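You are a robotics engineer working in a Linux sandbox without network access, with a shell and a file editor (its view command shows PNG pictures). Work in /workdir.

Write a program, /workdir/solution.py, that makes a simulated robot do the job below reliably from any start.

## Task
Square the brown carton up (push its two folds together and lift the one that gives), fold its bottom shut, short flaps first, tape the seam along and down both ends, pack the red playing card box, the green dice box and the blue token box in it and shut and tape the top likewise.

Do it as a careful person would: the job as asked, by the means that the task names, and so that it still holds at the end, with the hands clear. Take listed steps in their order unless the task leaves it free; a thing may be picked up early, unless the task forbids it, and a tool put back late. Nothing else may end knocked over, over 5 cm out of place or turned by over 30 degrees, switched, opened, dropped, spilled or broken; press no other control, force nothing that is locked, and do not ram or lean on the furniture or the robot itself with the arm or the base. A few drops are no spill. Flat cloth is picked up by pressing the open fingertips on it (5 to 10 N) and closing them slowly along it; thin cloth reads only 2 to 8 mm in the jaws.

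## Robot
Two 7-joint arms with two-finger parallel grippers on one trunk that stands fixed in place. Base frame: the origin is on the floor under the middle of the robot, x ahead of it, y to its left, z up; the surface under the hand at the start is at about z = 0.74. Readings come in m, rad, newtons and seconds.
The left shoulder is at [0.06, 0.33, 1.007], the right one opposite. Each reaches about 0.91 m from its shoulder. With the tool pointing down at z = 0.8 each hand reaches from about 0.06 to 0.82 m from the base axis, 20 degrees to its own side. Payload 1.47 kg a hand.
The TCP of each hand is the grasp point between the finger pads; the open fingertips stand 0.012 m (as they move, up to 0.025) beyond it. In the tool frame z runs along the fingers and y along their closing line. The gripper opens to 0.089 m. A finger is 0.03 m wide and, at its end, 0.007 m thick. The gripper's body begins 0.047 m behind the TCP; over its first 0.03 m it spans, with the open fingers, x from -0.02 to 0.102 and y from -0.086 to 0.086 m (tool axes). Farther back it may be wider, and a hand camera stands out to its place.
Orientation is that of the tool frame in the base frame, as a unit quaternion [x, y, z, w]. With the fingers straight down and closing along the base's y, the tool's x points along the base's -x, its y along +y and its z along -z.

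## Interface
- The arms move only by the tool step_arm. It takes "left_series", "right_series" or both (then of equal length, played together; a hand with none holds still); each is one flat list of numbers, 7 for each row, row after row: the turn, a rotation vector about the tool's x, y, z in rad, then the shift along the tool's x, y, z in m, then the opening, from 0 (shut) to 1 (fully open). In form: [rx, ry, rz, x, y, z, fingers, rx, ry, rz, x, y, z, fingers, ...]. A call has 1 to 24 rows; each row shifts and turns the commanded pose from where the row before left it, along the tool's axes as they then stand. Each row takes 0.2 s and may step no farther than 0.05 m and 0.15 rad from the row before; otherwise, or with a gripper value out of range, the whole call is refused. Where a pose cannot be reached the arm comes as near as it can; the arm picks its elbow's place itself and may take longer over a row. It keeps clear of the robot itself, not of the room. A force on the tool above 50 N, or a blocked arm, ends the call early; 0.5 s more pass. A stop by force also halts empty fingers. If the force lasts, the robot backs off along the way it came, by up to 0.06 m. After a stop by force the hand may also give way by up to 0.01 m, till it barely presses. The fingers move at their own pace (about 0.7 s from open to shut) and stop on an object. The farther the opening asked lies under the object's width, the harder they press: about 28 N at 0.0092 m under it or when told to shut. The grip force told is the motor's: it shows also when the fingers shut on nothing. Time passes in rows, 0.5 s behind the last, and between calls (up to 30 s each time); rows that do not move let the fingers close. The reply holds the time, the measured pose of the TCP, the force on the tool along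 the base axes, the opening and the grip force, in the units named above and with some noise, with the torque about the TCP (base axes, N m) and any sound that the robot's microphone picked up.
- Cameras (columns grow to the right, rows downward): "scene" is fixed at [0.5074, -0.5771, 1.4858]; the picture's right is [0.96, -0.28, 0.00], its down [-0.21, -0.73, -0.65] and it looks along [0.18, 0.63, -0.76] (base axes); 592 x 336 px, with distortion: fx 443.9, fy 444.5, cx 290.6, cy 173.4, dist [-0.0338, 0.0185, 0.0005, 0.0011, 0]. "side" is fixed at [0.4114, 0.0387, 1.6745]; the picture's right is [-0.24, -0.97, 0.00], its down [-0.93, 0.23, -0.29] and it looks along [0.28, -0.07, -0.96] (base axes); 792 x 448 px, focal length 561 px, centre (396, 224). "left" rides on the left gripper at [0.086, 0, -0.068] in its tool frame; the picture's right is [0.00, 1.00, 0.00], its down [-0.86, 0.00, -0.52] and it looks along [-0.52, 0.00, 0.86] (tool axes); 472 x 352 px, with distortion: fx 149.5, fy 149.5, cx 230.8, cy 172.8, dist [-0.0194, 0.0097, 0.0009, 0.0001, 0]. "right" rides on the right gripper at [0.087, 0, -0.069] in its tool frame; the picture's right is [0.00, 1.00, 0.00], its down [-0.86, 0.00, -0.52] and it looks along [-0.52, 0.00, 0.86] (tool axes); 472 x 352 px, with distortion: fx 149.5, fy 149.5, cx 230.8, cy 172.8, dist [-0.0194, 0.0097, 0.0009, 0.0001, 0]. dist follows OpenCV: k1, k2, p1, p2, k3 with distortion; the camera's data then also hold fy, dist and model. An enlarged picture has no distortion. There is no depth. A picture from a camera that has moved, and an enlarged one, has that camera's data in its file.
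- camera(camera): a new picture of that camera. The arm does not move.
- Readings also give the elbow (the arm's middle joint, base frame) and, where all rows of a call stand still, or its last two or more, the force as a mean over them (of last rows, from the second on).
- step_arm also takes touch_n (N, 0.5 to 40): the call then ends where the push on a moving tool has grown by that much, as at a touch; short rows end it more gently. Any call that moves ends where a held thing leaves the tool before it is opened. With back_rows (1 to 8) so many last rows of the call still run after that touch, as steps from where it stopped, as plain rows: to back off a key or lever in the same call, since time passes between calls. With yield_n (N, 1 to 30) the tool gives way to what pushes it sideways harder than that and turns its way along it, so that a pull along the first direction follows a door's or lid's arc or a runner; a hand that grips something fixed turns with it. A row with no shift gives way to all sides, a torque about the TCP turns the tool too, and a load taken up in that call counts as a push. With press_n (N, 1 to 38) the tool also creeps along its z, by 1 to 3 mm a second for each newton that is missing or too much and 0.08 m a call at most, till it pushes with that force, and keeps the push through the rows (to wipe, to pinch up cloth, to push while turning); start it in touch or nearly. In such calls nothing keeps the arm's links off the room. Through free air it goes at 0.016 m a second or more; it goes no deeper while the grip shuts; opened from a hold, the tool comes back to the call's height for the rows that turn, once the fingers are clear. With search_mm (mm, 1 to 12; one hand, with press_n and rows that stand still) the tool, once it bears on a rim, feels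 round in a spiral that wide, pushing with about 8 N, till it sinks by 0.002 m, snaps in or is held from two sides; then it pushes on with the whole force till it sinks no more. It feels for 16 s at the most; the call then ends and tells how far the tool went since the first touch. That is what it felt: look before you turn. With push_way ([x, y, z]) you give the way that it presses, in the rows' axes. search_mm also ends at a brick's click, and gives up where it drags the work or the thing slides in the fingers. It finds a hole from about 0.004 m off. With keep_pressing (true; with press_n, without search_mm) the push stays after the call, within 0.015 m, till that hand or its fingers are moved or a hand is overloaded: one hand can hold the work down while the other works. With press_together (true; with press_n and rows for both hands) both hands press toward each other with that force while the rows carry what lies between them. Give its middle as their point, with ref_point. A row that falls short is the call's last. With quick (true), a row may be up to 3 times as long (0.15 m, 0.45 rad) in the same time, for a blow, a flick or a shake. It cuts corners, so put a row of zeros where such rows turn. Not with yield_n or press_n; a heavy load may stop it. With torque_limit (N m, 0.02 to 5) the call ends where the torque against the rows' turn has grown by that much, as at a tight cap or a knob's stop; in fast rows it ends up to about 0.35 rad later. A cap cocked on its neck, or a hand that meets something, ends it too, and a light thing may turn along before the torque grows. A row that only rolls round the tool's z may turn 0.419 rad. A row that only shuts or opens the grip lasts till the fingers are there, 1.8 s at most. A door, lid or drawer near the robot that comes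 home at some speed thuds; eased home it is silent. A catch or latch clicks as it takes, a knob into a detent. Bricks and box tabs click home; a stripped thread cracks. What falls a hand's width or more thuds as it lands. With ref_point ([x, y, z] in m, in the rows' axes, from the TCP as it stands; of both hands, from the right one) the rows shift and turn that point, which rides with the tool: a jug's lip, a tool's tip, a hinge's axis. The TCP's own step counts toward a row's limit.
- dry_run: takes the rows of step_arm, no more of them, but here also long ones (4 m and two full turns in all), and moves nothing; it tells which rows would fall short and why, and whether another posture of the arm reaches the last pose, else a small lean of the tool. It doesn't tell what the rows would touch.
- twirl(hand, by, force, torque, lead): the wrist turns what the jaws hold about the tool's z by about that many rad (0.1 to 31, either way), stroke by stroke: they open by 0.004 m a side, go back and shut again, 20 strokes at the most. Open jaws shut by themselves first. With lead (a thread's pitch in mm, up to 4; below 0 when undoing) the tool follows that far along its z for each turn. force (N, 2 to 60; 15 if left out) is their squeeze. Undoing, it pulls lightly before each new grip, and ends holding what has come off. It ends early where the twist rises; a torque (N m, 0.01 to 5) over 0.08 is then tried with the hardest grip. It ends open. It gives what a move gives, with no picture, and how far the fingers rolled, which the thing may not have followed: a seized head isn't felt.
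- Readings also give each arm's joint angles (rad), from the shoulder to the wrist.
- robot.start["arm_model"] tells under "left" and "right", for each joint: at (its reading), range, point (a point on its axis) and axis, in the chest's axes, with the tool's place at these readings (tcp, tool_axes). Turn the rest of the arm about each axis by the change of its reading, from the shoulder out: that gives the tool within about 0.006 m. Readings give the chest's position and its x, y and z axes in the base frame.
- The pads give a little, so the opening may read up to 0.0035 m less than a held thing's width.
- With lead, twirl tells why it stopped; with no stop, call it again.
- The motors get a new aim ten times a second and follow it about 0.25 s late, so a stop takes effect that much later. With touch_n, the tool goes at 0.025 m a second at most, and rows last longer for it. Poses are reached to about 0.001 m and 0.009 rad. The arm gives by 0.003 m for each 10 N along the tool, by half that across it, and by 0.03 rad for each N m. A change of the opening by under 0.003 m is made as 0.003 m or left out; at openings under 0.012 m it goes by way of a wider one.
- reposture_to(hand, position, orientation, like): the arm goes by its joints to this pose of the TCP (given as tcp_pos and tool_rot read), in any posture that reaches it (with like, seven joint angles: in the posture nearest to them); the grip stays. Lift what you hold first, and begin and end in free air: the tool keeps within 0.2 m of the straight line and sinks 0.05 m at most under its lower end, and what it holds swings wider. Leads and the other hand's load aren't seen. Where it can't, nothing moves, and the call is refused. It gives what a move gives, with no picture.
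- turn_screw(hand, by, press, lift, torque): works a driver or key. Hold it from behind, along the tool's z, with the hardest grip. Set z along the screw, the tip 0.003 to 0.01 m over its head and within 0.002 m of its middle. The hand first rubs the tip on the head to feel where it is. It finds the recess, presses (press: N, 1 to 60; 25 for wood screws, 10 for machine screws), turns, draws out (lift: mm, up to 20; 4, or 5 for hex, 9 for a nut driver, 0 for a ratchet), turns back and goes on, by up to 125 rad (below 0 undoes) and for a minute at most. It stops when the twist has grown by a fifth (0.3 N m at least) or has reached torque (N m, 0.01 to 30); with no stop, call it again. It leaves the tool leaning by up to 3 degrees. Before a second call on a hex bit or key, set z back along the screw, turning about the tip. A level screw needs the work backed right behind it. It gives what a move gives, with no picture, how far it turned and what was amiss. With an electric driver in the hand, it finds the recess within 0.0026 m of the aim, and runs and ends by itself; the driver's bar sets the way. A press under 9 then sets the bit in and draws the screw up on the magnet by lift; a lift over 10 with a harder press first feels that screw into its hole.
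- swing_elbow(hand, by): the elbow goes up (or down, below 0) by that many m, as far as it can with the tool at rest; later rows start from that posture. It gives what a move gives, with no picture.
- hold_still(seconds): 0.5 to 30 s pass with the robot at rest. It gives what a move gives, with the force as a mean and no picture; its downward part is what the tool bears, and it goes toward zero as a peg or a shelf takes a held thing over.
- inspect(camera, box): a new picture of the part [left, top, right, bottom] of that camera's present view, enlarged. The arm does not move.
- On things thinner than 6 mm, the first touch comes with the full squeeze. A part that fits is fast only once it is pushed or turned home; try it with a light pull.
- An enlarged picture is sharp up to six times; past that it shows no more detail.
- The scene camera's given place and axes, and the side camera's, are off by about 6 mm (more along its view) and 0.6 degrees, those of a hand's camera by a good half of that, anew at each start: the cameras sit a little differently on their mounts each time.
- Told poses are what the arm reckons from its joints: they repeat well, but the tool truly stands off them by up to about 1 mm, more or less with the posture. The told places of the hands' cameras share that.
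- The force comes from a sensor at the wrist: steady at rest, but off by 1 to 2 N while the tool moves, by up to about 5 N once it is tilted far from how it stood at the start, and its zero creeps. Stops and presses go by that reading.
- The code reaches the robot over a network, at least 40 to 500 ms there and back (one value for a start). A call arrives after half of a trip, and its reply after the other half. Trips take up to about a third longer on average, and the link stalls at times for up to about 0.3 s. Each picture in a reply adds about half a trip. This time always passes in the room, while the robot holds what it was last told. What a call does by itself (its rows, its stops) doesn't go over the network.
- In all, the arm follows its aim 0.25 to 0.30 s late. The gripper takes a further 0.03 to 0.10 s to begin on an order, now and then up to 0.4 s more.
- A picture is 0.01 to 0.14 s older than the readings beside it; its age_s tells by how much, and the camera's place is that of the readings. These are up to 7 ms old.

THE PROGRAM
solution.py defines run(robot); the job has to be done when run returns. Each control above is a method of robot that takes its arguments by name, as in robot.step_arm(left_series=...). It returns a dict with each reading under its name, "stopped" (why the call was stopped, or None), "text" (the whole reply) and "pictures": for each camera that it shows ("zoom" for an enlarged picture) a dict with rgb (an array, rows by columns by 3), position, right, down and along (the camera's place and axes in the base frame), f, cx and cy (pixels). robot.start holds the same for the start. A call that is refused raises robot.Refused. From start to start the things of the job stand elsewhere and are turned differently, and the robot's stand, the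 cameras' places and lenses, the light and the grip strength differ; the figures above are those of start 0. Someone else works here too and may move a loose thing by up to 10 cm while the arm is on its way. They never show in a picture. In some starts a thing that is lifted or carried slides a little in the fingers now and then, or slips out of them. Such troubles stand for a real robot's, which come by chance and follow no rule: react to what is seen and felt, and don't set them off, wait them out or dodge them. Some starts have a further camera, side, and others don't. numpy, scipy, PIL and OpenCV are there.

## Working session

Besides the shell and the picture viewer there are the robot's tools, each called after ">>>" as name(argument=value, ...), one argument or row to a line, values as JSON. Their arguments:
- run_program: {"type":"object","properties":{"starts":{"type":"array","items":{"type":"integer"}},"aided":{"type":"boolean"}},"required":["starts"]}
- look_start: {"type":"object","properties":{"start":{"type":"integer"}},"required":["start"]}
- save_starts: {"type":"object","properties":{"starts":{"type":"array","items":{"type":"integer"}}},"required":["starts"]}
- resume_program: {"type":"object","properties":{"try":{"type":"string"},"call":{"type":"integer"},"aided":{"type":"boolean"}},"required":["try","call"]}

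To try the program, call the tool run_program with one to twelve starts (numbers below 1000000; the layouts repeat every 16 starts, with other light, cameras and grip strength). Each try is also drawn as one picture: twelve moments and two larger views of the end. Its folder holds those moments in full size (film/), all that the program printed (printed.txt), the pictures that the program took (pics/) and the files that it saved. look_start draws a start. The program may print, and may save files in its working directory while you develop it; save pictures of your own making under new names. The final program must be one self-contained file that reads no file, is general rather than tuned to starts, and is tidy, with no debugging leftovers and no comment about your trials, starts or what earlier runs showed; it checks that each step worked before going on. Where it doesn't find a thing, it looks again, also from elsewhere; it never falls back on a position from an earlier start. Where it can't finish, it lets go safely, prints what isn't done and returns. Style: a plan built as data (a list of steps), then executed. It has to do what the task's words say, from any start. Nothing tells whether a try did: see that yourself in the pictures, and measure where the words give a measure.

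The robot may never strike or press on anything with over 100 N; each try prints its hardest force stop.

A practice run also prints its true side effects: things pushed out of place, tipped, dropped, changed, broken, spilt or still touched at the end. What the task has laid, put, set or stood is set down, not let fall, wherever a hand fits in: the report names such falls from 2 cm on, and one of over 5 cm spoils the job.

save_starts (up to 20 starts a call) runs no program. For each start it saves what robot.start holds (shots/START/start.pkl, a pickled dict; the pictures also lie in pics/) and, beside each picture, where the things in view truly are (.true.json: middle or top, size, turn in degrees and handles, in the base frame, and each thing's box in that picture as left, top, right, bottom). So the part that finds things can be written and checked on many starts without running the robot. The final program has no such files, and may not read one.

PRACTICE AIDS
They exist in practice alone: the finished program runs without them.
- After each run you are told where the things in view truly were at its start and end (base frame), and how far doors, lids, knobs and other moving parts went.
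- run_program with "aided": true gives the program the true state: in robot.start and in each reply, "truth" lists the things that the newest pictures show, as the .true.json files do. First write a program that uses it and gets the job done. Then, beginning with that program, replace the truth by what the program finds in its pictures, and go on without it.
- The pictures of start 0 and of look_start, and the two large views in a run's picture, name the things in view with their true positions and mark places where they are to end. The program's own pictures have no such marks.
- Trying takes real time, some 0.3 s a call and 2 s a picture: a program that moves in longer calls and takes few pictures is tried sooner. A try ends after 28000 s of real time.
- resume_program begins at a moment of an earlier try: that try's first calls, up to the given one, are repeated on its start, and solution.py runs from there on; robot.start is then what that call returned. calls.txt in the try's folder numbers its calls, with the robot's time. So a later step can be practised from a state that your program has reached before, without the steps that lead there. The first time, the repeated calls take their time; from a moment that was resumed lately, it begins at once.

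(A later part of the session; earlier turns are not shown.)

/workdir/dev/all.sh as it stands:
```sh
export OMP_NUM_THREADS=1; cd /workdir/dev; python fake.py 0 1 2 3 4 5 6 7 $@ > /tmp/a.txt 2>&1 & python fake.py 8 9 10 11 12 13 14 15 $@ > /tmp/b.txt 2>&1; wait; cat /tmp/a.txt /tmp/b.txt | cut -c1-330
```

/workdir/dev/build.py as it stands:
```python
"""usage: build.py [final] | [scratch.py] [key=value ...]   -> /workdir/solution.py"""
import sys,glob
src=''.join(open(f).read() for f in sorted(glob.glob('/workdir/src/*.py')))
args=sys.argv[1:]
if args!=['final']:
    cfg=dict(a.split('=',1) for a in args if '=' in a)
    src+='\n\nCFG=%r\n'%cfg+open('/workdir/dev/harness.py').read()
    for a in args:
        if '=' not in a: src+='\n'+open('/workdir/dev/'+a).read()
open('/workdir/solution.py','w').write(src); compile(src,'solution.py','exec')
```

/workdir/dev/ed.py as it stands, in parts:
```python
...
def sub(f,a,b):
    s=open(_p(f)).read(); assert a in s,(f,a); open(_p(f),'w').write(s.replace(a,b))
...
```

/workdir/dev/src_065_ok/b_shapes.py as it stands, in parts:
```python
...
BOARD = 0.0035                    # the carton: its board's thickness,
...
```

```bash
cd /workdir; cat src/b_shapes.py; sed -n '/^class Grasp/,$p' src/f_paths.py
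```

```text
# ---------------------------------------------------------------------------- the things

BOARD = 0.0035                    # the carton: its board's thickness,
LENGTH, WIDTH = 0.2, 0.14         # its inside,
LONG_HINGE, SHORT_HINGE = 0.0455, 0.041  # the flaps' hinges above its middle,
FLAP = 0.071                      # and the flaps' length
END, FLANK = LENGTH / 2 + BOARD, WIDTH / 2 + BOARD  # its outer faces from its middle
LID = LONG_HINGE + BOARD / 2
MIDDLE = {"lying": FLANK, "on flaps": LONG_HINGE + FLAP, "upright": LID}  # the height of its middle in each stance

BOXES = {"red": (0.058, 0.089, 0.020), "green": (0.052, 0.055, 0.036), "blue": (0.055, 0.070, 0.032)}
# Across and height of each box in the carton. They are stacked in the middle, so that the short flaps can dip past them.
SEATS = {"red": (0.0, BOARD), "green": (-0.038, BOARD + 0.02), "blue": (0.03, BOARD + 0.02)}
TITLES = {"carton": "carton", "gun": "tape gun", "tail": "tape gun's handle",
          "red": "red playing card box", "green": "green dice box", "blue": "blue token box"}

GUN_MIDDLE = 0.029                # the gun as it lies, its nose toward +x
GUN_HANDLE = np.array([-0.089, -0.0165, GUN_MIDDLE])
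GUN_ROLL = np.array([0.036, 0.010, GUN_MIDDLE])
GUN_ROLLER = np.array([0.1415, -0.0505, GUN_MIDDLE])
ROLLER_RADIUS = 0.012


class Block(NamedTuple):
    """A cuboid. Where rings are given, it shows these circles (radius, height) in place of its edges."""
    centre: np.ndarray
    half: tuple
    axes: np.ndarray = np.eye(3)
    rings: tuple = None

    def placed(self, rot, shift):
        return self._replace(centre=rot @ self.centre + shift, axes=rot @ self.axes)

    def outline(self, spacing):
        """Points on the edges and the edges' directions, in the block's own axes."""
        points, tangents = [], []
        for radius, height in self.rings or ():
            for angle in np.arange(0, 360, np.degrees(spacing / radius)):
                points.append(radius * heading(angle) + height * Z)
                tangents.append(heading(angle + 90))
        for axis in range(3 if self.rings is None else 0):
            count = int(2 * self.half[axis] / spacing)
            for share, one, other in itertools.product((np.arange(count) + 0.5) / max(count, 1), (-1, 1), (-1, 1)):
                points.append(np.roll([2 * share - 1, one, other], axis) * self.half)
                tangents.append(np.eye(3)[axis])
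        return np.reshape(points, (-1, 3)), np.reshape(tangents, (-1, 3))

    def gap(self, points):
        """How far points are outside the block; below zero inside."""
        beyond = np.abs((points - self.centre) @ self.axes) - self.half
        return np.linalg.norm(np.maximum(beyond, 0), axis=-1) + np.minimum(beyond.max(-1), 0)

    def hides(self, points, eye):
        """Which points lie behind or in the block, as seen from an eye."""
        start = (points - self.centre) @ self.axes
        ray = (eye - points) @ self.axes + 1e-9
        half = np.array(self.half) - 0.0004
        near, far = (-half - start) / ray, (half - start) / ray
        return np.maximum(np.minimum(near, far).max(-1), 0) < np.minimum(np.maximum(near, far).min(-1), 1)


def stood(blocks, place):
    return [block.placed(place.axes, place.at()) for block in blocks]


def carton_blocks(stance, square=90.0, upper=(0, 0, 0, 0), lower=0):
    """The four walls, the upper flaps and the lower ones, each in the order near, right, far, left."""
    slant = WIDTH * heading(square)
    corners = np.array([0 * X, LENGTH * X, LENGTH * X + slant, slant]) - (LENGTH * X + slant) / 2
    walls, flaps = [], {1: [], -1: []}
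    for index, (start, end) in enumerate(zip(corners, np.roll(corners, -1, 0))):
        along, half = unit(end - start), np.linalg.norm(end - start) / 2
        out, hinge = np.cross(along, Z), (LONG_HINGE, SHORT_HINGE)[index % 2]
        middle = (start + end + out * BOARD) / 2
        walls.append(Block(middle, (half, BOARD / 2, hinge), np.column_stack([along, out, Z])))
        for way, fold in ((1, upper[index]), (-1, lower)):
            reach = way * Z * cos(fold) - out * sin(fold)
            flaps[way].append(Block(middle + way * hinge * Z + reach * FLAP / 2, (half - 0.003, BOARD / 2, FLAP / 2),
                                    np.column_stack([along, np.cross(along, reach), reach])))
    blocks = walls + flaps[1] + flaps[-1]
    if stance == "lying":
        return [block.placed(np.column_stack([X, Z, -Y]), (slant[1] / 2 + BOARD) * Z) for block in blocks]
    return [block.placed(np.eye(3), MIDDLE[stance] * Z) for block in blocks]


def tape_blocks(stance):
    return [Block((MIDDLE[stance] + LID - 0.03) * Z, (END + 0.0005, 0.024, 0.0305))]


def box_size(colour, tipped):
    return BOXES[colour][::-1] if tipped else BOXES[colour]


def box_blocks(size, floor):
    return [Block((floor + size[2] / 2) * Z, tuple(np.array(size) / 2))]


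def gun_blocks(tipped=False):
    """The handle, the roll and the roller; if the gun lies on its wrong side, also the plate that then hides half of the roll."""
    blocks = [Block(GUN_HANDLE, (0.064, 0.0102, 0.013)),
              Block(GUN_ROLL, (0.042, 0.042, 0.024), rings=((0.054, 0.024), (0.036, 0.024))),
              Block(GUN_ROLLER, (0.009, 0.009, 0.025), rings=((ROLLER_RADIUS, 0.025),))]
    plate = Block(np.array([0.031, 0.012, 0.056]), (0.068, 0.032, 0.002), rings=())
    return [block._replace(centre=block.centre * (1, -1, 1)) for block in blocks] + [plate] if tipped else blocks


def leaflet_blocks():
    """The leaning leaflet behind the work, from the middle of its foot."""
    return [Block(np.array([0.065, 0, 0.13]), (0.01, 0.215, 0.145), turn_matrix(np.radians(23) * Y)),
            Block(np.array([0.14, 0, 0.1]), (0.06, 0.215, 0.1))]


def hand_blocks(pose):
    """The room that a hand takes: its camera, its body, the wrist, and the fingers with their knuckles."""
    spread, tip = pose.grip * FULL_OPENING / 2, tip_length(pose.grip)
    parts = [((0.089, 0, -0.085), (0.014, 0.013, 0.017)), ((0, 0, -0.098), (0.031, 0.05, 0.052)),
             ((-0.045, 0, -0.102), (0.012, 0.03, 0.019)), ((0, 0, -0.22), (0.038, 0.038, 0.07))]
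    for side in (-1, 1):
        parts += [((0, side * (spread + 0.0063), tip - 0.025), (0.0158, 0.007, 0.026)),
                  ((0, side * (spread + 0.014), tip - 0.053), (0.018, 0.016, 0.009)),
                  ((0, side * (spread + 0.019), tip - 0.078), (0.02, 0.025, 0.018))]
    return [Block(np.array(centre), half).placed(pose.rot, pose.pos) for centre, half in parts]


def edge_points(blocks, spacing=0.005):
    return np.concatenate([block.centre + block.outline(spacing)[0] @ block.axes.T for block in blocks])


@lru_cache
def hand_points(grip):
    return edge_points(hand_blocks(Pose(np.zeros(3), np.eye(3), grip)))


def clearance(points, blocks):
    return min((block.gap(points).min() for block in blocks), default=1.0)


def hand_room(pose, blocks):
    return clearance(hand_points(round(pose.grip, 2)) @ pose.rot.T + pose.pos, blocks)
class Grasp(NamedTuple):
    """How a hand holds a box: which way its fingers close, its tilt about that line, how far off the middle, and its turn in the carton."""
    hand: str
    size: tuple
    turn: float
    tilt: float
    offset: float
    turn_inside: float

    def pose(self, place, lift=0.0, margin=0.0):
        """The hand at a box that stands `lift` above the table, with a margin between each finger and the box."""
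        place = place.shifted(turn=self.turn)
        grip = min((self.size[int(self.turn) // 90 % 2] + 2 * margin) / FULL_OPENING, 1.0)
        rot = leaning(place.across, self.tilt)
        tips = place.at(0, self.offset, lift + max(self.size[2] - 0.016, 0.005 + 0.015 * abs(sin(self.tilt))))
        return Pose(tips - rot[:, 2] * tip_length(0.63), rot, grip)


SEAM_HOLD = (-0.06, 0.0, 0, 36)      # along, across, bearing and tilt of the left hand: on both flaps,
SIDE_HOLD = (-0.062, 0.061, 25, 50)  # and out of the gun's way
```

```bash
cd /workdir/dev; cat ed.py; python - <<'E'
from ed import *
sub('b_shapes','"green": (-0.038, BOARD + 0.02), "blue": (0.03, BOARD + 0.02)','"green": (-0.0395, BOARD + 0.02), "blue": (0.032, BOARD + 0.02)')
E
grep -n "^SEATS" ../src/b_shapes.py; python build.py final; head -30 ../solution.py
```

```text
def _p(f): return '/workdir/src/'+f+('' if f.endswith('.py') else '.py')
def sub(f,a,b):
    s=open(_p(f)).read(); assert a in s,(f,a); open(_p(f),'w').write(s.replace(a,b))
def cut(f,a,z,b):
    s=open(_p(f)).read(); i=s.index(a); j=s.index(z,i) if z else len(s); open(_p(f),'w').write(s[:i]+b+s[j:])
15:SEATS = {"red": (0.0, BOARD), "green": (-0.0395, BOARD + 0.02), "blue": (0.032, BOARD + 0.02)}
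"""Square a flat carton, tape its bottom, pack three boxes and tape its top.

The job is the list PLAN at the end of this file. Everything is found with the two hand
cameras just before it is touched, and every step checks its own result.
Lengths are in metres, angles in degrees unless they are joint angles.
"""
import itertools
import re
from contextlib import suppress
from functools import cached_property, lru_cache, partial
from operator import itemgetter
from typing import NamedTuple

import cv2
import numpy as np
from scipy.ndimage import uniform_filter
from scipy.optimize import least_squares
from scipy.spatial.transform import Rotation

X, Y, Z = np.eye(3)
HANDS = ("left", "right")
SIDE = {"left": -1, "right": 1}  # the end of the carton, along its length, that each hand works at
TABLE = 0.74
FREE_AIR = 0.34  # from this height over the table on, a hand may swing freely,
GUN_HANG = 0.15  # and this much higher with the tape gun
FULL_OPENING = 0.0888
FULL_STRETCH = 0.63
LINK_RADIUS = 0.046
```

```bash
cd /workdir/dev; bash all.sh 2>&1 | tail -20 | cut -c1-200; python build.py final
```

```text
L0 [  0.51  -0.18 -82.8 ] t602 rep 8 
L1 [  0.45  -0.21 -76.8 ] t600 rep 9 
L2 [  0.49  -0.15 -76.8 ] t600 rep 8 
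L3 [  0.46  -0.28 -84.  ] t612 rep 6 
L4 [  0.46  -0.16 -74.4 ] t589 rep 11 
L5 [  0.46  -0.31 -88.8 ] t616 rep 7 16 pick_uR blue 7
L6 [  0.46  -0.27 -84.  ] t623 rep 8 
L7 [  0.45  -0.28 -84.  ] t666 rep 8 4 squareL green 7 | 15 pick_uR green 5
L8 [  0.49  -0.27 -87.6 ] t639 rep 15 
L9 [  0.49  -0.22 -84.  ] t609 rep 7 9 riseR J3 0.1 | 21 riseR J3 0.1
L10 [  0.47  -0.26 -84.  ] t620 rep 4 
L11 [  0.46  -0.25 -81.6 ] t623 rep 12 
L12 [  0.46  -0.21 -78.  ] t614 rep 13 
L13 [  0.45  -0.24 -79.2 ] t614 rep 7 
L14 [  0.45  -0.21 -76.8 ] t607 rep 12 8 repostR armz 119
L15 [  0.51  -0.18 -84.  ] t604 rep 11 
```

>>> run_program(
  starts=[42,45,50,56],
)

```text
start 42: the program ran to its end; ended at 787 s after 402 calls; force stops 0; side effects: none; picture: runs/066_start42/film.png
truly, at the start (base frame, m): brown carton middle [0.502, -0.204, 0.742], turned -112.0 degrees; red playing card box middle [0.503, -0.025, 0.75], turned 31.0 degrees; brown carton inside top [0.465, -0.189, 0.813], turned -112.0 degrees; green dice box middle [0.72, -0.207, 0.758], turned 66.0 degrees; blue token box middle [0.663, -0.098, 0.756], turned 173.0 degrees; brown carton back wall middle [0.45, -0.334, 0.751], turned to 178.0 degrees (shut 90.0, open 0.0); brown carton back bottom flap middle [0.374, -0.304, 0.751], turned to 0.0 degrees (shut 90.0, open 0.0); brown carton back top flap middle [0.525, -0.364, 0.751], turned to 0.0 degrees (shut 90.0, open 0.0); brown carton left bottom flap middle [0.441, -0.147, 0.748], turned to 0.0 degrees (shut 90.0, open 0.0); brown carton left wall middle [0.513, -0.176, 0.748], turned to 2.0 degrees (shut 90.0, open 0.0); brown carton front bottom flap middle [0.426, -0.174, 0.742], turned to 0.0 degrees (shut 90.0, open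 0.0); brown carton front top flap middle [0.577, -0.234, 0.742], turned to 0.0 degrees (shut 90.0, open 0.0); brown carton left top flap middle [0.585, -0.205, 0.748], turned to 0.0 degrees (shut 90.0, open 0.0); red tape gun middle [0.589, -0.605, 0.769], turned 15.0 degrees
truly, at the end (base frame, m): brown carton middle [0.544, -0.246, 0.787], turned -77.0 degrees; red playing card box middle [0.474, -0.261, 0.754], turned -77.0 degrees; brown carton inside top [0.474, -0.262, 0.748], turned -77.0 degrees; green dice box middle [0.439, -0.268, 0.782], turned -78.0 degrees; blue token box middle [0.506, -0.254, 0.779], turned -77.0 degrees; brown carton right top flap middle [0.489, -0.325, 0.829], turned to 90.0 degrees (shut 90.0, open 0.0); brown carton left top flap middle [0.459, -0.196, 0.829], turned to 90.0 degrees (shut 90.0, open 0.0); brown carton front top flap middle [0.509, -0.254, 0.833], turned to 90.3 degrees (shut 90.0, open 0.0); brown carton back top flap middle [0.438, -0.267, 0.833], turned to 90.3 degrees (shut 90.0, open 0.0); brown carton right wall middle [0.496, -0.36, 0.787], turned to 90.8 degrees (shut 90.0, open 0.0); brown carton left wall middle [0.452, -0.161, 0.787], turned to 90.8 degrees (shut 90.0, open 0.0); brown carton back wall middle [0.404, -0.275, 0.787], turned to 89.2 degrees (shut 90.0, open 0.0); brown carton left bottom flap middle [0.459, -0.196, 0.745], turned to 89.7 degrees (shut 90.0, open 0.0); brown carton front bottom flap middle [0.509, -0.254, 0.742], turned to 90.0 degrees (shut 90.0, open 0.0); brown carton back bottom flap middle [0.438, -0.267, 0.742], turned to 90.0 degrees (shut 90.0, open 0.0); red tape gun middle [0.589, -0.605, 0.769], turned 15.0 degrees
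truly, parts that move: brown carton back wall turns from 90 (shut) to 0 (open) degrees: 178 at the start, 45 to 178 on the way, 89.2 at the end; brown carton back bottom flap turns from 90 (shut) to 0 (open) degrees: 0 at the start, 0 to 90.3 on the way, 90 at the end; brown carton back top flap turns from 90 (shut) to 0 (open) degrees: 0 at the start, -99.2 to 90.4 on the way, 90.3 at the end; brown carton left bottom flap turns from 90 (shut) to 0 (open) degrees: 0 at the start, 0 to 165.4 on the way, 89.7 at the end; brown carton left wall turns from 90 (shut) to 0 (open) degrees: 2 at the start, 2 to 135 on the way, 90.8 at the end; brown carton front bottom flap turns from 90 (shut) to 0 (open) degrees: 0 at the start, 0 to 90.4 on the way, 90 at the end; brown carton front top flap turns from 90 (shut) to 0 (open) degrees: 0 at the start, -103.4 to 90.3 on the way, 90.3 at the end; brown carton left top flap turns from 90 (shut) to 0 (open) degrees: 0 at the start, 0 to 164.3 on the way, 90 at the end
The carton is packed and taped.

start 45: the program ran to its end; ended at 801 s after 432 calls; force stops 0; side effects: none; picture: runs/066_start45/film.png
truly, at the start (base frame, m): red playing card box middle [0.392, -0.042, 0.75], turned 166.0 degrees; brown carton inside top [0.502, -0.193, 0.813], turned -171.0 degrees; green dice box middle [0.515, -0.038, 0.758], turned 166.0 degrees; blue token box middle [0.654, 0.0, 0.756], turned 64.0 degrees; brown carton left top flap middle [0.551, -0.304, 0.748], turned to 0.0 degrees (shut 90.0, open 0.0); brown carton front top flap middle [0.522, -0.312, 0.742], turned to 0.0 degrees (shut 90.0, open 0.0); brown carton back top flap middle [0.384, -0.335, 0.751], turned to 0.0 degrees (shut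 90.0, open 0.0); brown carton left wall middle [0.538, -0.227, 0.748], turned to 2.0 degrees (shut 90.0, open 0.0); red tape gun middle [0.484, -0.533, 0.769], turned 15.0 degrees; brown carton back wall middle [0.371, -0.255, 0.751], turned to 178.0 degrees (shut 90.0, open 0.0); brown carton right top flap middle [0.353, -0.336, 0.744], turned to -0.0 degrees (shut 90.0, open 0.0); brown carton left bottom flap middle [0.526, -0.151, 0.748], turned to 0.0 degrees (shut 90.0, open 0.0); brown carton front bottom flap middle [0.496, -0.152, 0.742], turned to 0.0 degrees (shut 90.0, open 0.0); brown carton back bottom flap middle [0.357, -0.174, 0.751], turned to 0.0 degrees (shut 90.0, open 0.0); leaflet middle [0.807, -0.313, 0.873], turned -90.0 degrees
truly, at the end (base frame, m): brown carton middle [0.516, -0.224, 0.787], turned -75.0 degrees; red playing card box middle [0.449, -0.239, 0.753], turned -76.0 degrees; brown carton inside top [0.447, -0.243, 0.748], turned -75.0 degrees; green dice box middle [0.409, -0.252, 0.781], turned 105.0 degrees; blue token box middle [0.475, -0.233, 0.779], turned 105.0 degrees; brown carton right top flap middle [0.465, -0.305, 0.829], turned to 90.0 degrees (shut 90.0, open 0.0); brown carton left top flap middle [0.429, -0.178, 0.829], turned to 90.0 degrees (shut 90.0, open 0.0); brown carton front top flap middle [0.482, -0.233, 0.833], turned to 90.3 degrees (shut 90.0, open 0.0); brown carton back top flap middle [0.411, -0.249, 0.833], turned to 90.3 degrees (shut 90.0, open 0.0); brown carton right wall middle [0.473, -0.34, 0.787], turned to 91.2 degrees (shut 90.0, open 0.0); brown carton left wall middle [0.42, -0.143, 0.787], turned to 91.2 degrees (shut 90.0, open 0.0); brown carton back wall middle [0.377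, -0.258, 0.787], turned to 88.8 degrees (shut 90.0, open 0.0); red tape gun middle [0.483, -0.534, 0.769], turned 15.0 degrees; brown carton left bottom flap middle [0.429, -0.178, 0.745], turned to 89.7 degrees (shut 90.0, open 0.0); brown carton front bottom flap middle [0.482, -0.233, 0.742], turned to 90.0 degrees (shut 90.0, open 0.0); brown carton back bottom flap middle [0.411, -0.249, 0.742], turned to 90.0 degrees (shut 90.0, open 0.0)
truly, parts that move: brown carton left top flap turns from 90 (shut) to 0 (open) degrees: 0 at the start, 0 to 163.2 on the way, 90 at the end; brown carton front top flap turns from 90 (shut) to 0 (open) degrees: 0 at the start, -103.8 to 90.3 on the way, 90.3 at the end; brown carton back top flap turns from 90 (shut) to 0 (open) degrees: 0 at the start, -98.9 to 90.4 on the way, 90.3 at the end; brown carton left wall turns from 90 (shut) to 0 (open) degrees: 2 at the start, 2 to 135 on the way, 91.2 at the end; brown carton back wall turns from 90 (shut) to 0 (open) degrees: 178 at the start, 45 to 178 on the way, 88.8 at the end; brown carton right top flap turns from 90 (shut) to 0 (open) degrees: -0 at the start, -0 to 166.7 on the way, 90 at the end; brown carton left bottom flap turns from 90 (shut) to 0 (open) degrees: 0 at the start, 0 to 164.5 on the way, 89.7 at the end; brown carton front bottom flap turns from 90 (shut) to 0 (open) degrees: 0 at the start, 0 to 90.4 on the way, 90 at the end
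pack the red playing card box: the red playing card box meets something on its way down
The carton is packed and taped.

start 50: the program ran to its end; ended at 921 s after 403 calls; force stops 0; side effects: none; picture: runs/066_start50/film.png
truly, at the start (base frame, m): brown carton middle [0.469, 0.0, 0.742], turned -71.0 degrees; red playing card box middle [0.653, 0.164, 0.75], turned 170.0 degrees; brown carton inside top [0.431, -0.013, 0.813], turned -71.0 degrees; green dice box middle [0.754, 0.114, 0.758], turned 84.0 degrees; blue token box middle [0.436, 0.17, 0.756], turned 110.0 degrees; brown carton back wall middle [0.514, -0.132, 0.751], turned to 178.0 degrees (shut 90.0, open 0.0); brown carton back bottom flap middle [0.437, -0.159, 0.751], turned to 0.0 degrees (shut 90.0, open 0.0); brown carton right wall middle [0.524, -0.161, 0.744], turned to 2.0 degrees (shut 90.0, open 0.0); brown carton back top flap middle [0.591, -0.105, 0.751], turned to 0.0 degrees (shut 90.0, open 0.0); brown carton right bottom flap middle [0.451, -0.186, 0.744], turned to -0.0 degrees (shut 90.0, open 0.0); brown carton front bottom flap middle [0.392, -0.026, 0.742], turned to 0.0 degrees (shut 90.0, open 0.0); brown carton left wall middle [0.459, 0.029, 0.748], turned to 2.0 degrees (shut 90.0, open 0.0); brown carton left bottom flap middle [0.386, 0.003, 0.748], turned to 0.0 degrees (shut 90.0, open 0.0); brown carton front top flap middle [0.545, 0.027, 0.742], turned to 0.0 degrees (shut 90.0, open 0.0); brown carton left top flap middle [0.532, 0.054, 0.748], turned to 0.0 degrees (shut 90.0, open 0.0); red tape gun middle [0.753, -0.393, 0.769], turned 25.0 degrees
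truly, at the end (base frame, m): brown carton middle [0.561, -0.123, 0.787], turned -69.0 degrees; red playing card box middle [0.492, -0.147, 0.753], turned 111.0 degrees; brown carton inside top [0.494, -0.149, 0.748], turned -69.0 degrees; green dice box middle [0.456, -0.163, 0.781], turned -70.0 degrees; blue token box middle [0.522, -0.137, 0.779], turned 111.0 degrees; brown carton right top flap middle [0.518, -0.209, 0.829], turned to 90.4 degrees (shut 90.0, open 0.0); brown carton left top flap middle [0.469, -0.085, 0.829], turned to 90.2 degrees (shut 90.0, open 0.0); brown carton front top flap middle [0.528, -0.136, 0.833], turned to 90.3 degrees (shut 90.0, open 0.0); brown carton back top flap middle [0.459, -0.158, 0.833], turned to 90.3 degrees (shut 90.0, open 0.0); brown carton right wall middle [0.529, -0.242, 0.787], turned to 91.4 degrees (shut 90.0, open 0.0); brown carton left wall middle [0.458, -0.052, 0.787], turned to 91.4 degrees (shut 90.0, open 0.0); brown carton back wall middle [0.426, -0.171, 0.787], turned to 88.6 degrees (shut 90.0, open 0.0); brown carton left bottom flap middle [0.469, -0.085, 0.745], turned to 89.7 degrees (shut 90.0, open 0.0); brown carton front bottom flap middle [0.528, -0.136, 0.742], turned to 90.0 degrees (shut 90.0, open 0.0); brown carton back bottom flap middle [0.459, -0.158, 0.742], turned to 90.0 degrees (shut 90.0, open 0.0); red tape gun middle [0.752, -0.394, 0.769], turned 25.0 degrees
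truly, parts that move: brown carton back wall turns from 90 (shut) to 0 (open) degrees: 178 at the start, 45.1 to 178 on the way, 88.6 at the end; brown carton back bottom flap turns from 90 (shut) to 0 (open) degrees: 0 at the start, 0 to 90.3 on the way, 90 at the end; brown carton right wall turns from 90 (shut) to 0 (open) degrees: 2 at the start, 2 to 134.9 on the way, 91.4 at the end; brown carton back top flap turns from 90 (shut) to 0 (open) degrees: 0 at the start, -101.3 to 90.4 on the way, 90.3 at the end; brown carton right bottom flap turns from 90 (shut) to 0 (open) degrees: -0 at the start, -0 to 163.3 on the way, 89.7 at the end; brown carton front bottom flap turns from 90 (shut) to 0 (open) degrees: 0 at the start, 0 to 90.4 on the way, 90 at the end; brown carton left wall turns from 90 (shut) to 0 (open) degrees: 2 at the start, 2 to 134.9 on the way, 91.4 at the end; brown carton left bottom flap turns from 90 (shut) to 0 (open) degrees: 0 at the start, 0 to 166.2 on the way, 89.7 at the end
The carton is packed and taped.

start 56: the program ran to its end; ended at 830 s after 415 calls; force stops 0; side effects: none; picture: runs/066_start56/film.png
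truly, at the start (base frame, m): brown carton middle [0.565, -0.185, 0.742], turned -101.0 degrees; red playing card box middle [0.6, -0.013, 0.75], turned 71.0 degrees; brown carton inside top [0.527, -0.178, 0.813], turned -101.0 degrees; green dice box middle [0.805, -0.022, 0.758], turned -66.0 degrees; blue token box middle [0.711, 0.012, 0.756], turned 79.0 degrees; brown carton back bottom flap middle [0.46, -0.308, 0.751], turned to 0.0 degrees (shut 90.0, open 0.0); brown carton right bottom flap middle [0.458, -0.338, 0.744], turned to -0.0 degrees (shut 90.0, open 0.0); brown carton back wall middle [0.539, -0.323, 0.751], turned to 178.0 degrees (shut 90.0, open 0.0); brown carton front bottom flap middle [0.486, -0.17, 0.742], turned to 0.0 degrees (shut 90.0, open 0.0); brown carton right wall middle [0.534, -0.352, 0.744], turned to 2.0 degrees (shut 90.0, open 0.0); brown carton left bottom flap middle [0.495, -0.141, 0.748], turned to 0.0 degrees (shut 90.0, open 0.0); brown carton left wall middle [0.571, -0.156, 0.748], turned to 2.0 degrees (shut 90.0, open 0.0); brown carton back top flap middle [0.619, -0.338, 0.751], turned to 0.0 degrees (shut 90.0, open 0.0); brown carton right top flap middle [0.61, -0.367, 0.744], turned to -0.0 degrees (shut 90.0, open 0.0); brown carton front top flap middle [0.645, -0.2, 0.742], turned to 0.0 degrees (shut 90.0, open 0.0); brown carton left top flap middle [0.647, -0.17, 0.748], turned to 0.0 degrees (shut 90.0, open 0.0)
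truly, at the end (base frame, m): brown carton middle [0.588, -0.261, 0.787], turned -80.0 degrees; red playing card box middle [0.517, -0.273, 0.754], turned -80.0 degrees; brown carton inside top [0.518, -0.274, 0.748], turned -80.0 degrees; green dice box middle [0.482, -0.278, 0.782], turned -170.0 degrees; blue token box middle [0.551, -0.267, 0.779], turned 99.0 degrees; brown carton right top flap middle [0.529, -0.337, 0.829], turned to 90.0 degrees (shut 90.0, open 0.0); brown carton left top flap middle [0.505, -0.207, 0.829], turned to 90.0 degrees (shut 90.0, open 0.0); brown carton front top flap middle [0.553, -0.267, 0.833], turned to 90.3 degrees (shut 90.0, open 0.0); brown carton back top flap middle [0.482, -0.277, 0.833], turned to 90.3 degrees (shut 90.0, open 0.0); brown carton right wall middle [0.535, -0.373, 0.787], turned to 90.9 degrees (shut 90.0, open 0.0); brown carton left wall middle [0.5, -0.172, 0.787], turned to 90.9 degrees (shut 90.0, open 0.0); brown carton back wall middle [0.446, -0.283, 0.787], turned to 89.1 degrees (shut 90.0, open 0.0); brown carton left bottom flap middle [0.505, -0.207, 0.745], turned to 89.7 degrees (shut 90.0, open 0.0); brown carton front bottom flap middle [0.553, -0.267, 0.742], turned to 90.0 degrees (shut 90.0, open 0.0); brown carton back bottom flap middle [0.482, -0.277, 0.742], turned to 90.0 degrees (shut 90.0, open 0.0); red tape gun middle [0.585, -0.624, 0.769], turned -5.0 degrees
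truly, parts that move: brown carton back bottom flap turns from 90 (shut) to 0 (open) degrees: 0 at the start, 0 to 90.4 on the way, 90 at the end; brown carton right bottom flap turns from 90 (shut) to 0 (open) degrees: -0 at the start, -0 to 165.4 on the way, 89.7 at the end; brown carton back wall turns from 90 (shut) to 0 (open) degrees: 178 at the start, 45.1 to 178 on the way, 89.1 at the end; brown carton front bottom flap turns from 90 (shut) to 0 (open) degrees: 0 at the start, 0 to 90.4 on the way, 90 at the end; brown carton right wall turns from 90 (shut) to 0 (open) degrees: 2 at the start, 2 to 134.9 on the way, 90.9 at the end; brown carton left bottom flap turns from 90 (shut) to 0 (open) degrees: 0 at the start, 0 to 165.1 on the way, 89.7 at the end; brown carton left wall turns from 90 (shut) to 0 (open) degrees: 2 at the start, 2 to 134.9 on the way, 90.9 at the end; brown carton back top flap turns from 90 (shut) to 0 (open) degrees: 0 at the start, -100 to 90.4 on the way, 90.3 at the end
The carton is packed and taped.
```

View /workdir/runs/066_start45/film.png

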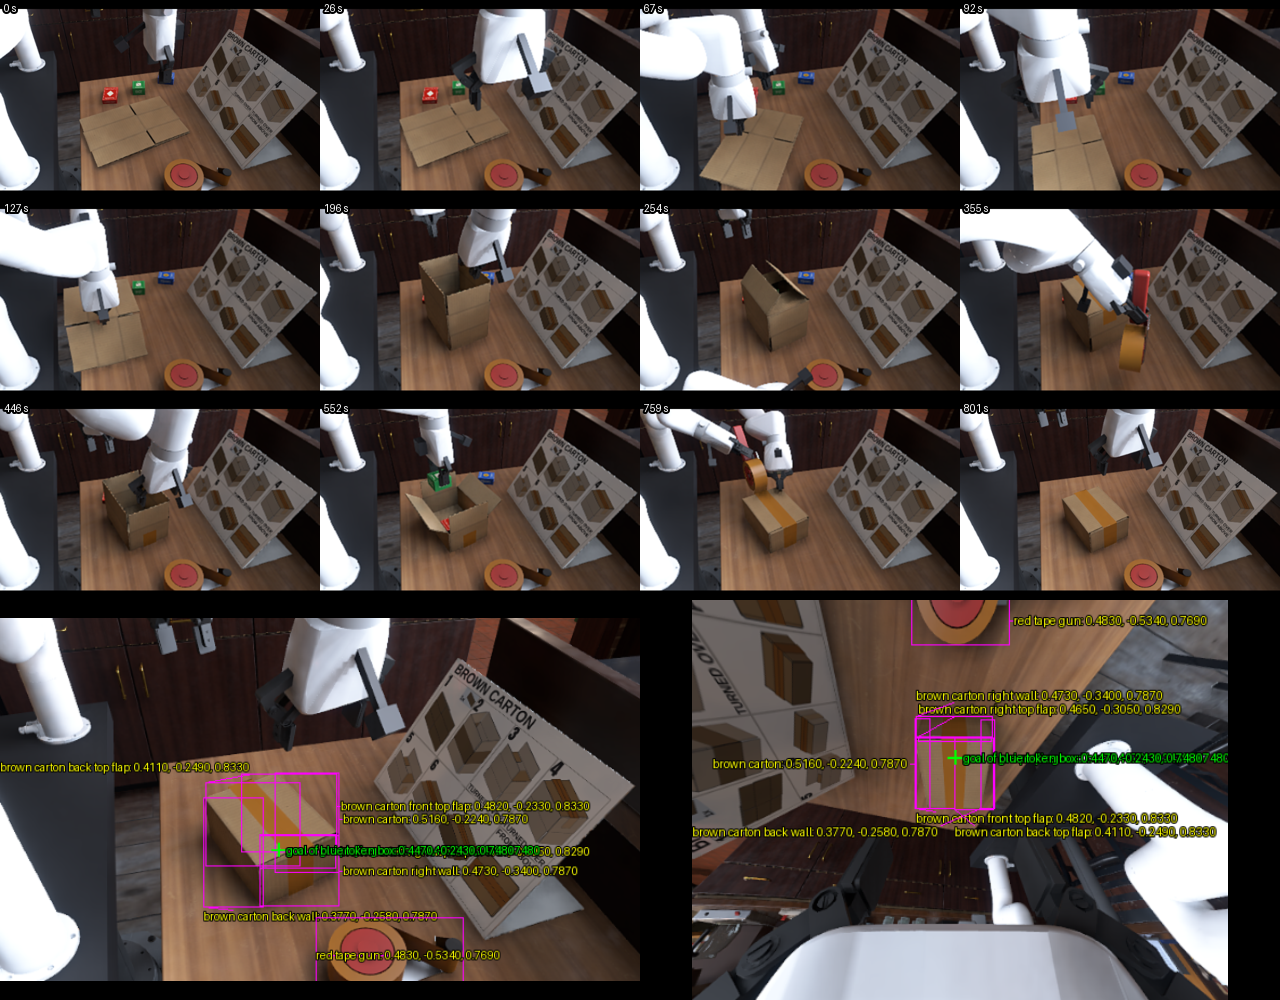

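```bash
cd /workdir; cp -r src dev/src_066_ok; cp solution.py dev/solution_066.py; ls runs/066_start45; grep -n -i "stopped\|touch" runs/066_start45/calls.txt | cut -c1-220 | head -30; sed -n 1,3p runs/066_start45/calls.txt | cut -c1-200
```

```text
calls.txt
film
film.png
pics
printed.txt
solution.py
1 1.1 s step_arm
2 6.5 s step_arm
3 10.3 s step_arm
```

```bash
cd /workdir; cat src/k_tape.py src/i_flat.py
```

```text
# ---------------------------------------------------------------------------- steps: taping

ON_END, ON_LID = END + ROLLER_RADIUS, ROLLER_RADIUS
# The roller's way: along, height, the gun's lean, and which way the surface faces (None round a corner).
STRIP_START = [(ON_END, -0.065, 5, 90), (ON_END, -0.036, 5, 90), (ON_END, -0.008, 5, 90), (ON_END, 0.002, 5, None),
               (0.108, 0.012, 5, None), (0.093, ON_LID + 0.003, 5, None), (0.093, ON_LID, 5, 0), (0.07, ON_LID, 5, 0),
               (0.045, ON_LID, 5, 0)]
STRIP_REST = [(0.02, ON_LID, 10, 0), (-0.005, ON_LID, 12, 0), (-0.03, ON_LID, 18, 0), (-0.055, ON_LID, 28, 0),
              (-0.078, ON_LID, 38, 0), (-0.095, ON_LID, 46, 0), (-0.111, 0.009, 49, None), (-ON_END - 0.004, -0.002, 49, None),
              (-ON_END - 0.004, -0.01, 49, None)]
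STRIP_END = [(-ON_END, height, 49, -90) for height in (-0.01, -0.03, -0.05, -0.067)]
ROLLER_FORCE = 6.5


def strip_way(bench):
    return [taping(bench.carton, bench.stance, GUN_HELD, *where) for *where, _ in STRIP_START + STRIP_REST + STRIP_END]


def way_to_carton(bench):
    return gun_way(bench.places["gun"], bench.carton, bench.others("gun"))


def seize_handle(bench, name, pose):
    rig = bench.rig
    rig.settle("right")
    if rig.move(step=0.01, touch=10, right=pose):
        raise Failure("the hand meets something above the handle")
    rig.seize("right", name, 0.0)
    if abs(rig.width("right") - 0.022) > 0.004:
        rig.holding["right"] = None
        raise Failure("it is not the handle that is between the fingers")


def hang_gun(bench):
    """Lifts the fallen gun by the tail of its handle, which pivots in the fingers till the gun hangs."""
    rig, arm, side = bench.rig, bench.rig.arms["right"], -1 if bench.tipped["gun"] else 1

    def lifting(angle, grip=0.0):  # the hand's camera stays above the gun, where there is room
        return on_tail(bench.places["gun"], side, angle, min(side, 0) * 30 * cos(angle), grip)

    bench.step_aside("right")
    rig.approach(right=[arm.lifted(on_tail(bench.places["gun"], side, 35, 0), 0.3), lifting(0), arm.within_reach(lifting(90))])
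    if not bench.sight("gun", "right"):
        raise Failure("the tape gun is not where it was")
    rig.move(right=arm.lifted(lifting(0, 0.45), 0.2))
    seize_handle(bench, "tail", lifting(0, 0.45))
    rig.move(step=0.012, right=[arm.within_reach(lifting(angle)) for angle in range(15, 91, 15)])


def lay_gun(bench):
    """Sets the nose of the hanging gun down at its home, and lowers the handle so that the gun lies on its right side."""
    rig, arm = bench.rig, bench.rig.arms["right"]
    laying = [on_tail(bench.home.shifted(-0.06), 1, angle, 46) for angle in range(90, 0, -15)]
    passing = np.linspace(rig.aim["right"].pos, laying[0].pos) * (1, 1, 0) + (TABLE + 0.08) * Z
    height = 0.37 if clearance(passing, bench.blocks("carton")) > 0.12 else 0.33 + bench.top
    rig.rise(height, ["right"], step=0.015)
    rig.move(step=0.02, turn=0.08, right=arm.way_round(rig.aim["right"], arm.lifted(laying[0], height)) + [laying[0].moved(0.04 * Z)])
    rig.move(step=0.004, touch=2, right=laying[0])
    slack = rig.aim["right"].pos - laying[0].pos
    rig.move(step=0.008, right=[pose.moved(slack) for pose in laying])
    rig.lower("right", on_tail(bench.home, 1, 0, 46), 0.55)
    rig.move(step=0.02, right=on_gun(bench.home, 0.14))
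    bench.places["gun"] = bench.home


def recover_gun(bench):
    """Sees to it that a gun that has left the fingers lies at its home again."""
    for _ in range(3):
        if bench.rig.holding["right"]:
            lay_gun(bench)
        if not bench.sight("gun", "right"):
            bench.seek(["gun"])
        place, home = bench.places["gun"], bench.home
        if not bench.tipped["gun"] and place.distance(home) < 0.035 and abs(wrap(place.yaw - home.yaw)) < 20:
            return
        hang_gun(bench)
    raise Failure("the tape gun does not lie at its home")


def take_gun(bench):
    rig = bench.rig
    if rig.holding["right"] == "gun":
        return
    if "gun" in rig.lost:
        recover_gun(bench)
    rig.rise(FREE_AIR, ["right"])
    place = bench.places["gun"]
    rig.approach(right=[on_gun(place, 0.28), on_gun(place), *way_to_carton(bench), *([] if bench.attempt % 2 else strip_way(bench))])
    rig.move(right=on_gun(place, 0.14))
    if not bench.sight("gun", "right"):
        bench.seek(["gun"])
        raise Failure("the tape gun is not where it was")
    if "gun" not in rig.lost:
        bench.home = bench.places["gun"]
    rig.move(right=on_gun(bench.places["gun"], 0.07))
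    bench.confirm("gun", ["right"])
    seize_handle(bench, "gun", on_gun(bench.places["gun"]))
    rig.shift("right", 0.06 * Z, step=0.006)
    rig.move(right=way_to_carton(bench))


def tape(bench):
    """With the left hand holding the flaps down, rolls one strip up the right end, along the seam and down the left end."""
    take_gun(bench)
    rig, stance = bench.rig, bench.stance
    ready = way_to_carton(bench)[-1]
    rig.rise(ready.pos[2] - TABLE, ["right"])
    rig.approach((-5, 65), right=[ready, *strip_way(bench)])
    place = bench.view_carton(["left"])
    held = bench.in_hand("right", GUN_GRASP)
    push = ROLLER_FORCE

    def gun(*where):
        return taping(place, stance, held, *where)

    def left(hold, grip, gap):
        return on_lid(place, stance, *hold, grip, gap)

    def roll_along(way):
        nonlocal push
        for *where, facing in way:
            if facing is None:
                rig.move(step=0.007, right=gun(*where))
                push = ROLLER_FORCE
                continue
            for _ in range(4):
                rig.move(step=0.007, turn=0.06, rest=2, right=gun(*where, facing, push))
                missing = ROLLER_FORCE - rig.force("right") @ (Z * cos(facing) + place.along * sin(facing))
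                push += np.clip(0.8 * missing, -5, 5)
                if missing < 2:
                    break
            else:
                raise Failure("the roller does not bear on the carton")

    rig.approach((25, 85), left=[left(SEAM_HOLD, 0.75, 0.12), left(SEAM_HOLD, 0, 0), left(SIDE_HOLD, 0, 0)])
    bench.confirm("carton", ["left"])
    rig.move(rest=2, left=left(SEAM_HOLD, 0.75, 0.05))
    rig.tare("left")
    rig.move(step=0.005, left=[left(SEAM_HOLD, grip, gap) for grip, gap in ((0.65, 0.02), (0.5, 0), (0.3, -0.003))])
    rig.bear(lambda gap: {"left": left(SEAM_HOLD, 0.2, gap)}, -0.009, 17, -0.02)
    rig.move(rest=2, right=[gun(ON_END + 0.035, -0.04, 5), gun(ON_END + 0.015, -0.062, 5)])
    rig.tare("right")
    rig.sounds.clear()
    roll_along(STRIP_START)
    if "rip" not in rig.sounds:
        raise Failure("the tape has not taken hold")
    bench.doubts, bench.angles[:] = [bench.state], 90
    rig.move(step=0.02, rest=2, left=[left(SEAM_HOLD, 0.3, 0.025), left(SIDE_HOLD, 0.0, 0.025), left(SIDE_HOLD, 0.0, 0.008)])
    rig.tare("left")
    rig.bear(lambda gap: {"left": left(SIDE_HOLD, 0.0, gap)}, -0.009, 21, -0.022)
    roll_along(STRIP_REST)
    rig.tare("right")
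    roll_along(STRIP_END)
    for lean in (43, 39, 35, 31):  # till the blade has cut the tape
        if [sound for sound in rig.sounds if sound in ("rip", "snap")][-1:] == ["rip"]:
            rig.move(step=0.005, turn=0.05, rest=2, right=gun(*STRIP_END[-1][:2], lean, -90, push))
    rig.move(step=0.006, right=gun(-ON_END - 0.02, -0.066, 35))
    rig.move(left=[left(SIDE_HOLD, 0.0, 0.02), left(SIDE_HOLD, 0.0, 0.04).moved(0.03 * place.across)])
    rig.move(step=0.025, right=[gun(-ON_END - 0.02, 0.06, 25), gun(0.0, 0.06, 10), ready.moved((bench.top - 0.02) * Z), ready])
    bench.view_carton(["left"])
    if not bench.taped:
        raise Failure("the flaps have sprung open")


def return_gun(bench):
    rig, place = bench.rig, bench.home
    if rig.holding["right"] == "gun":
        bench.places["gun"] = place
        way = way_to_carton(bench)
        way = way[np.argmax([np.sum(pose.rot * rig.aim["right"].rot) for pose in way])::-1]
        rig.rise(way[0].pos[2] - TABLE, ["right"])
        rig.approach(right=way + [on_gun(place)])
        rig.move(right=way)
        rig.settle("right")
        laid = carrying(bench.in_hand("right", GUN_GRASP), place.at(), place.axes)
        rig.move(step=0.02, right=laid.moved(0.025 * Z))
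        rig.lower("right", laid, on_gun(place).grip)
        rig.lost.discard("gun")
        rig.move(step=0.02, right=on_gun(place, 0.14))
    if "gun" in rig.lost:
        recover_gun(bench)
    elif not bench.sight("gun", "right"):
        bench.seek(["gun"])
    rig.rise(FREE_AIR, ["right"])
    rig.approach(right=[beside(bench.carton, FREE_AIR)["right"]])


def seam_is_taped(bench):
    """Compares the colour on the seam with the board's beside it, along the lid and down both ends."""
    run, across = np.meshgrid(np.linspace(-0.135, 0.135, 55), (-0.017, 0.017, -0.031, 0.031))
    height = MIDDLE[bench.stance] + LID - np.maximum(abs(run) - END, 0)
    points = bench.carton.world(np.dstack([np.clip(run, -END, END), across, height])).reshape(-1, 3)
    covered = False
    for hand in HANDS:
        view = bench.rig.picture(hand, points, 0.02)
        tones = view.tones_at(points).reshape(*run.shape, 3) * EDGE_WEIGHTS
        seen = view.shows(points, bench.blocks("carton")).reshape(run.shape).all(0)
        covered |= seen & (np.linalg.norm(tones[:2] - tones[2:], axis=-1).mean(0) > 0.11)
    return bench.taped and all(part.mean() > 0.5 for part in (covered[:5], covered[9:28], covered[28:-9], covered[-5:]))


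def look_over(bench):
    """Looks at the seam from both ends, and lays another strip if a part of it is bare."""
    empty_hands(bench)
    bench.view_carton()
    if not seam_is_taped(bench):
        tape(bench)
        return_gun(bench)
        raise Failure("a part of the seam was bare")


# ---------------------------------------------------------------------------- steps: from flat to square

def find_carton(bench):
    """Finds the flat carton. Three views of it from each hand then tell how the cameras sit on their mounts."""
    rig, shots = bench.rig, []
    coarse, fine = (Outline(lambda: bench.shape("carton"), spacing=spacing) for spacing in (0.012, 0.008))
    for views in bench.overviews():
        place, contrast = spot(views, FLAT_LOOK, Place(0.55, -0.2, 0), 0.35)
        fit = coarse.refine(views, coarse.search(views, place, 0.04, 180, 0.008, 4))
        if contrast > 0.15 and fit.support > 0.35:
            break
    else:
        raise Failure("the carton is not to be seen")
    flat = bench.places["carton"] = fit.place._replace(yaw=wrap(fit.place.yaw + 90) - 90)
    for turn, height in ((125, 0.32), (85, 0.2), (40, 0.32)):
        poses = {}
        for hand, arm in rig.arms.items():
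            pos = np.array([min(flat.x, 0.55), flat.y - 0.13 * SIDE[hand], TABLE + height])
            poses[hand] = arm.within_reach(Pose(pos, tool_axes(-Z, heading(yaw_of(pos - arm.shoulder) - SIDE[hand] * turn)), 1.0))
        rig.move(**poses)
        for hand in HANDS:
            view = rig.picture(hand, edge_points(bench.blocks("carton"), 0.03), 0.02)
            shots.append((hand, rig.measured(hand), view, fine.refine([view], coarse.search([view], flat, 0.02, 6))))
    if any(fit.support < 0.4 or fit.place.distance(flat) > 0.016 for *_, fit in shots):
        raise Failure("the views of the carton do not agree")
    rig.mount_error = mount_errors(shots, fine)


def find_the_rest(bench):
    views = bench.seek(["gun", *BOXES])
    bench.front = border(views, Place(0.2, -0.25, 0), 0.4, 0.7, 0, 1)[0]
    bench.places["leaflet"] = border(views, bench.front.shifted(0.28), 0.35, 0.42, 0.35, -1)[0]
    bench.leftmost = max(bench.front.local(bench.places[name].at())[1] for name in BOXES)


def make_room(bench):
    """Slides the flat carton under two fingertips to where both hands have room and reach to square it."""
    rig, cost = bench.rig, squaring_cost(bench)
    goal = cheapest(cost, Place(0.5, -0.25, -90), 0.18, 24)
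    for _ in range(6):
        flat = bench.view_carton()
        if cost(flat) < cost(goal) + 1 or flat.distance(goal) < 0.006 and abs(flat.yaw - goal.yaw) < 3:
            return
        route = sliding_route(bench, goal)
        spots = sliding_spots(bench, route)
        rig.approach(**series([on_flat(rig, flat, spots, 0.14)] + [on_flat(rig, place, spots, 0) for place in route]))
        bench.confirm("carton")
        rig.move(rest=2, **on_flat(rig, flat, spots, 0.008))
        rig.tare(*HANDS)
        gap = rig.bear(partial(on_flat, rig, flat, spots), -0.003, 6, -0.009).mean()
        rig.move(step=0.012, **series([on_flat(rig, place, spots, gap) for place in route]))
        bench.places["carton"] = route[-1]
    raise Failure("the carton does not follow the hands")


def is_square(bench):
    bench.view_carton(choices={WALLS: np.arange(2, 120, 6)})
    bench.glance_around()
    return abs(bench.angles[WALLS] - 90) < 13


def square(bench):
    """Opens the walls, bends them well past square and lets them come back slowly."""
    rig = bench.rig
    if bench.attempt:
        if is_square(bench):
            return
        if bench.angles[WALLS] < 12:
            make_room(bench)
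    start = np.clip(bench.angles[WALLS], 2, 90)
    base = bench.carton.shifted(-WIDTH / 2 * cos(bench.angles[WALLS]))
    ready = on_folds(base, start, 0.009)
    clear_away(bench, hand_blocks(ready["left"]))
    rig.approach(**{hand: [pose.moved(0.13 * Z), pose, on_folds(base, 90, 0)[hand]] for hand, pose in ready.items()})
    bench.confirm("carton")
    if rig.move(step=0.012, rest=2, touch=10, **ready):
        raise Failure("a hand meets something beside the folds")
    rig.tare(*HANDS)
    if start < 12:
        break_folds(rig, base)
    bench.doubts = [bench.state]
    bench.places["carton"], bench.angles[WALLS] = base, 90
    rig.move(step=0.008, turn=0.05, **series([on_folds(base, angle, -0.0035) for angle in np.linspace(max(start, 30), 90, 7)]))
    rig.shift("right", -0.002 * Z)
    rig.move(step=0.02, left=[at_fold(base, "left", along, height, 27) for along, height in ((-0.106, 0.02), (-0.12, 0.08), (-0.24, 0.2))])
    rig.move(step=0.01, right=[on_folds(base, angle, -0.002)["right"] for angle in range(94, 130, 5)])
    rig.move(step=0.003, rest=2, touch=12, right=on_folds(base, 137.5, -0.002)["right"])
    rig.move(step=0.008, rest=2, right=[on_folds(base, angle, -0.002)["right"].moved(np.interp(angle, (90, 120), (0.004, 0)) * Z)
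                                        for angle in range(135, 89, -5)])
    rig.shift("right", 0.012 * Z, step=0.002)
    if not is_square(bench):
        raise Failure("the walls are not square")


def break_folds(rig, base):
    """Pushes the two folds together, harder each time, and lifts the right one until the walls have opened to 30 degrees."""
    gaps = rig.bear(partial(on_folds, base, 0), -0.005, 8, -0.014) - 0.003
    for force in (30, 36, 41):
        gaps = rig.bear(partial(on_folds, base, 8), gaps, force, -0.04)
        lifting = [on_folds(base, *way) for way in ((9, 0.7 * gaps), (15, 0.45 * gaps), (22, 0.25 * gaps), (30, -0.004))]
        rig.move(step=0.008, **series(lifting))
        if np.linalg.norm(rig.force("right") - rig.force("left")) < 22:
            return
        rig.move(step=0.008, **series(lifting[::-1]))
    rig.move(step=0.004, **series([on_folds(base, 0, -0.007), on_folds(base, 0, 0.009)]))
    raise Failure("the folds do not give")
```

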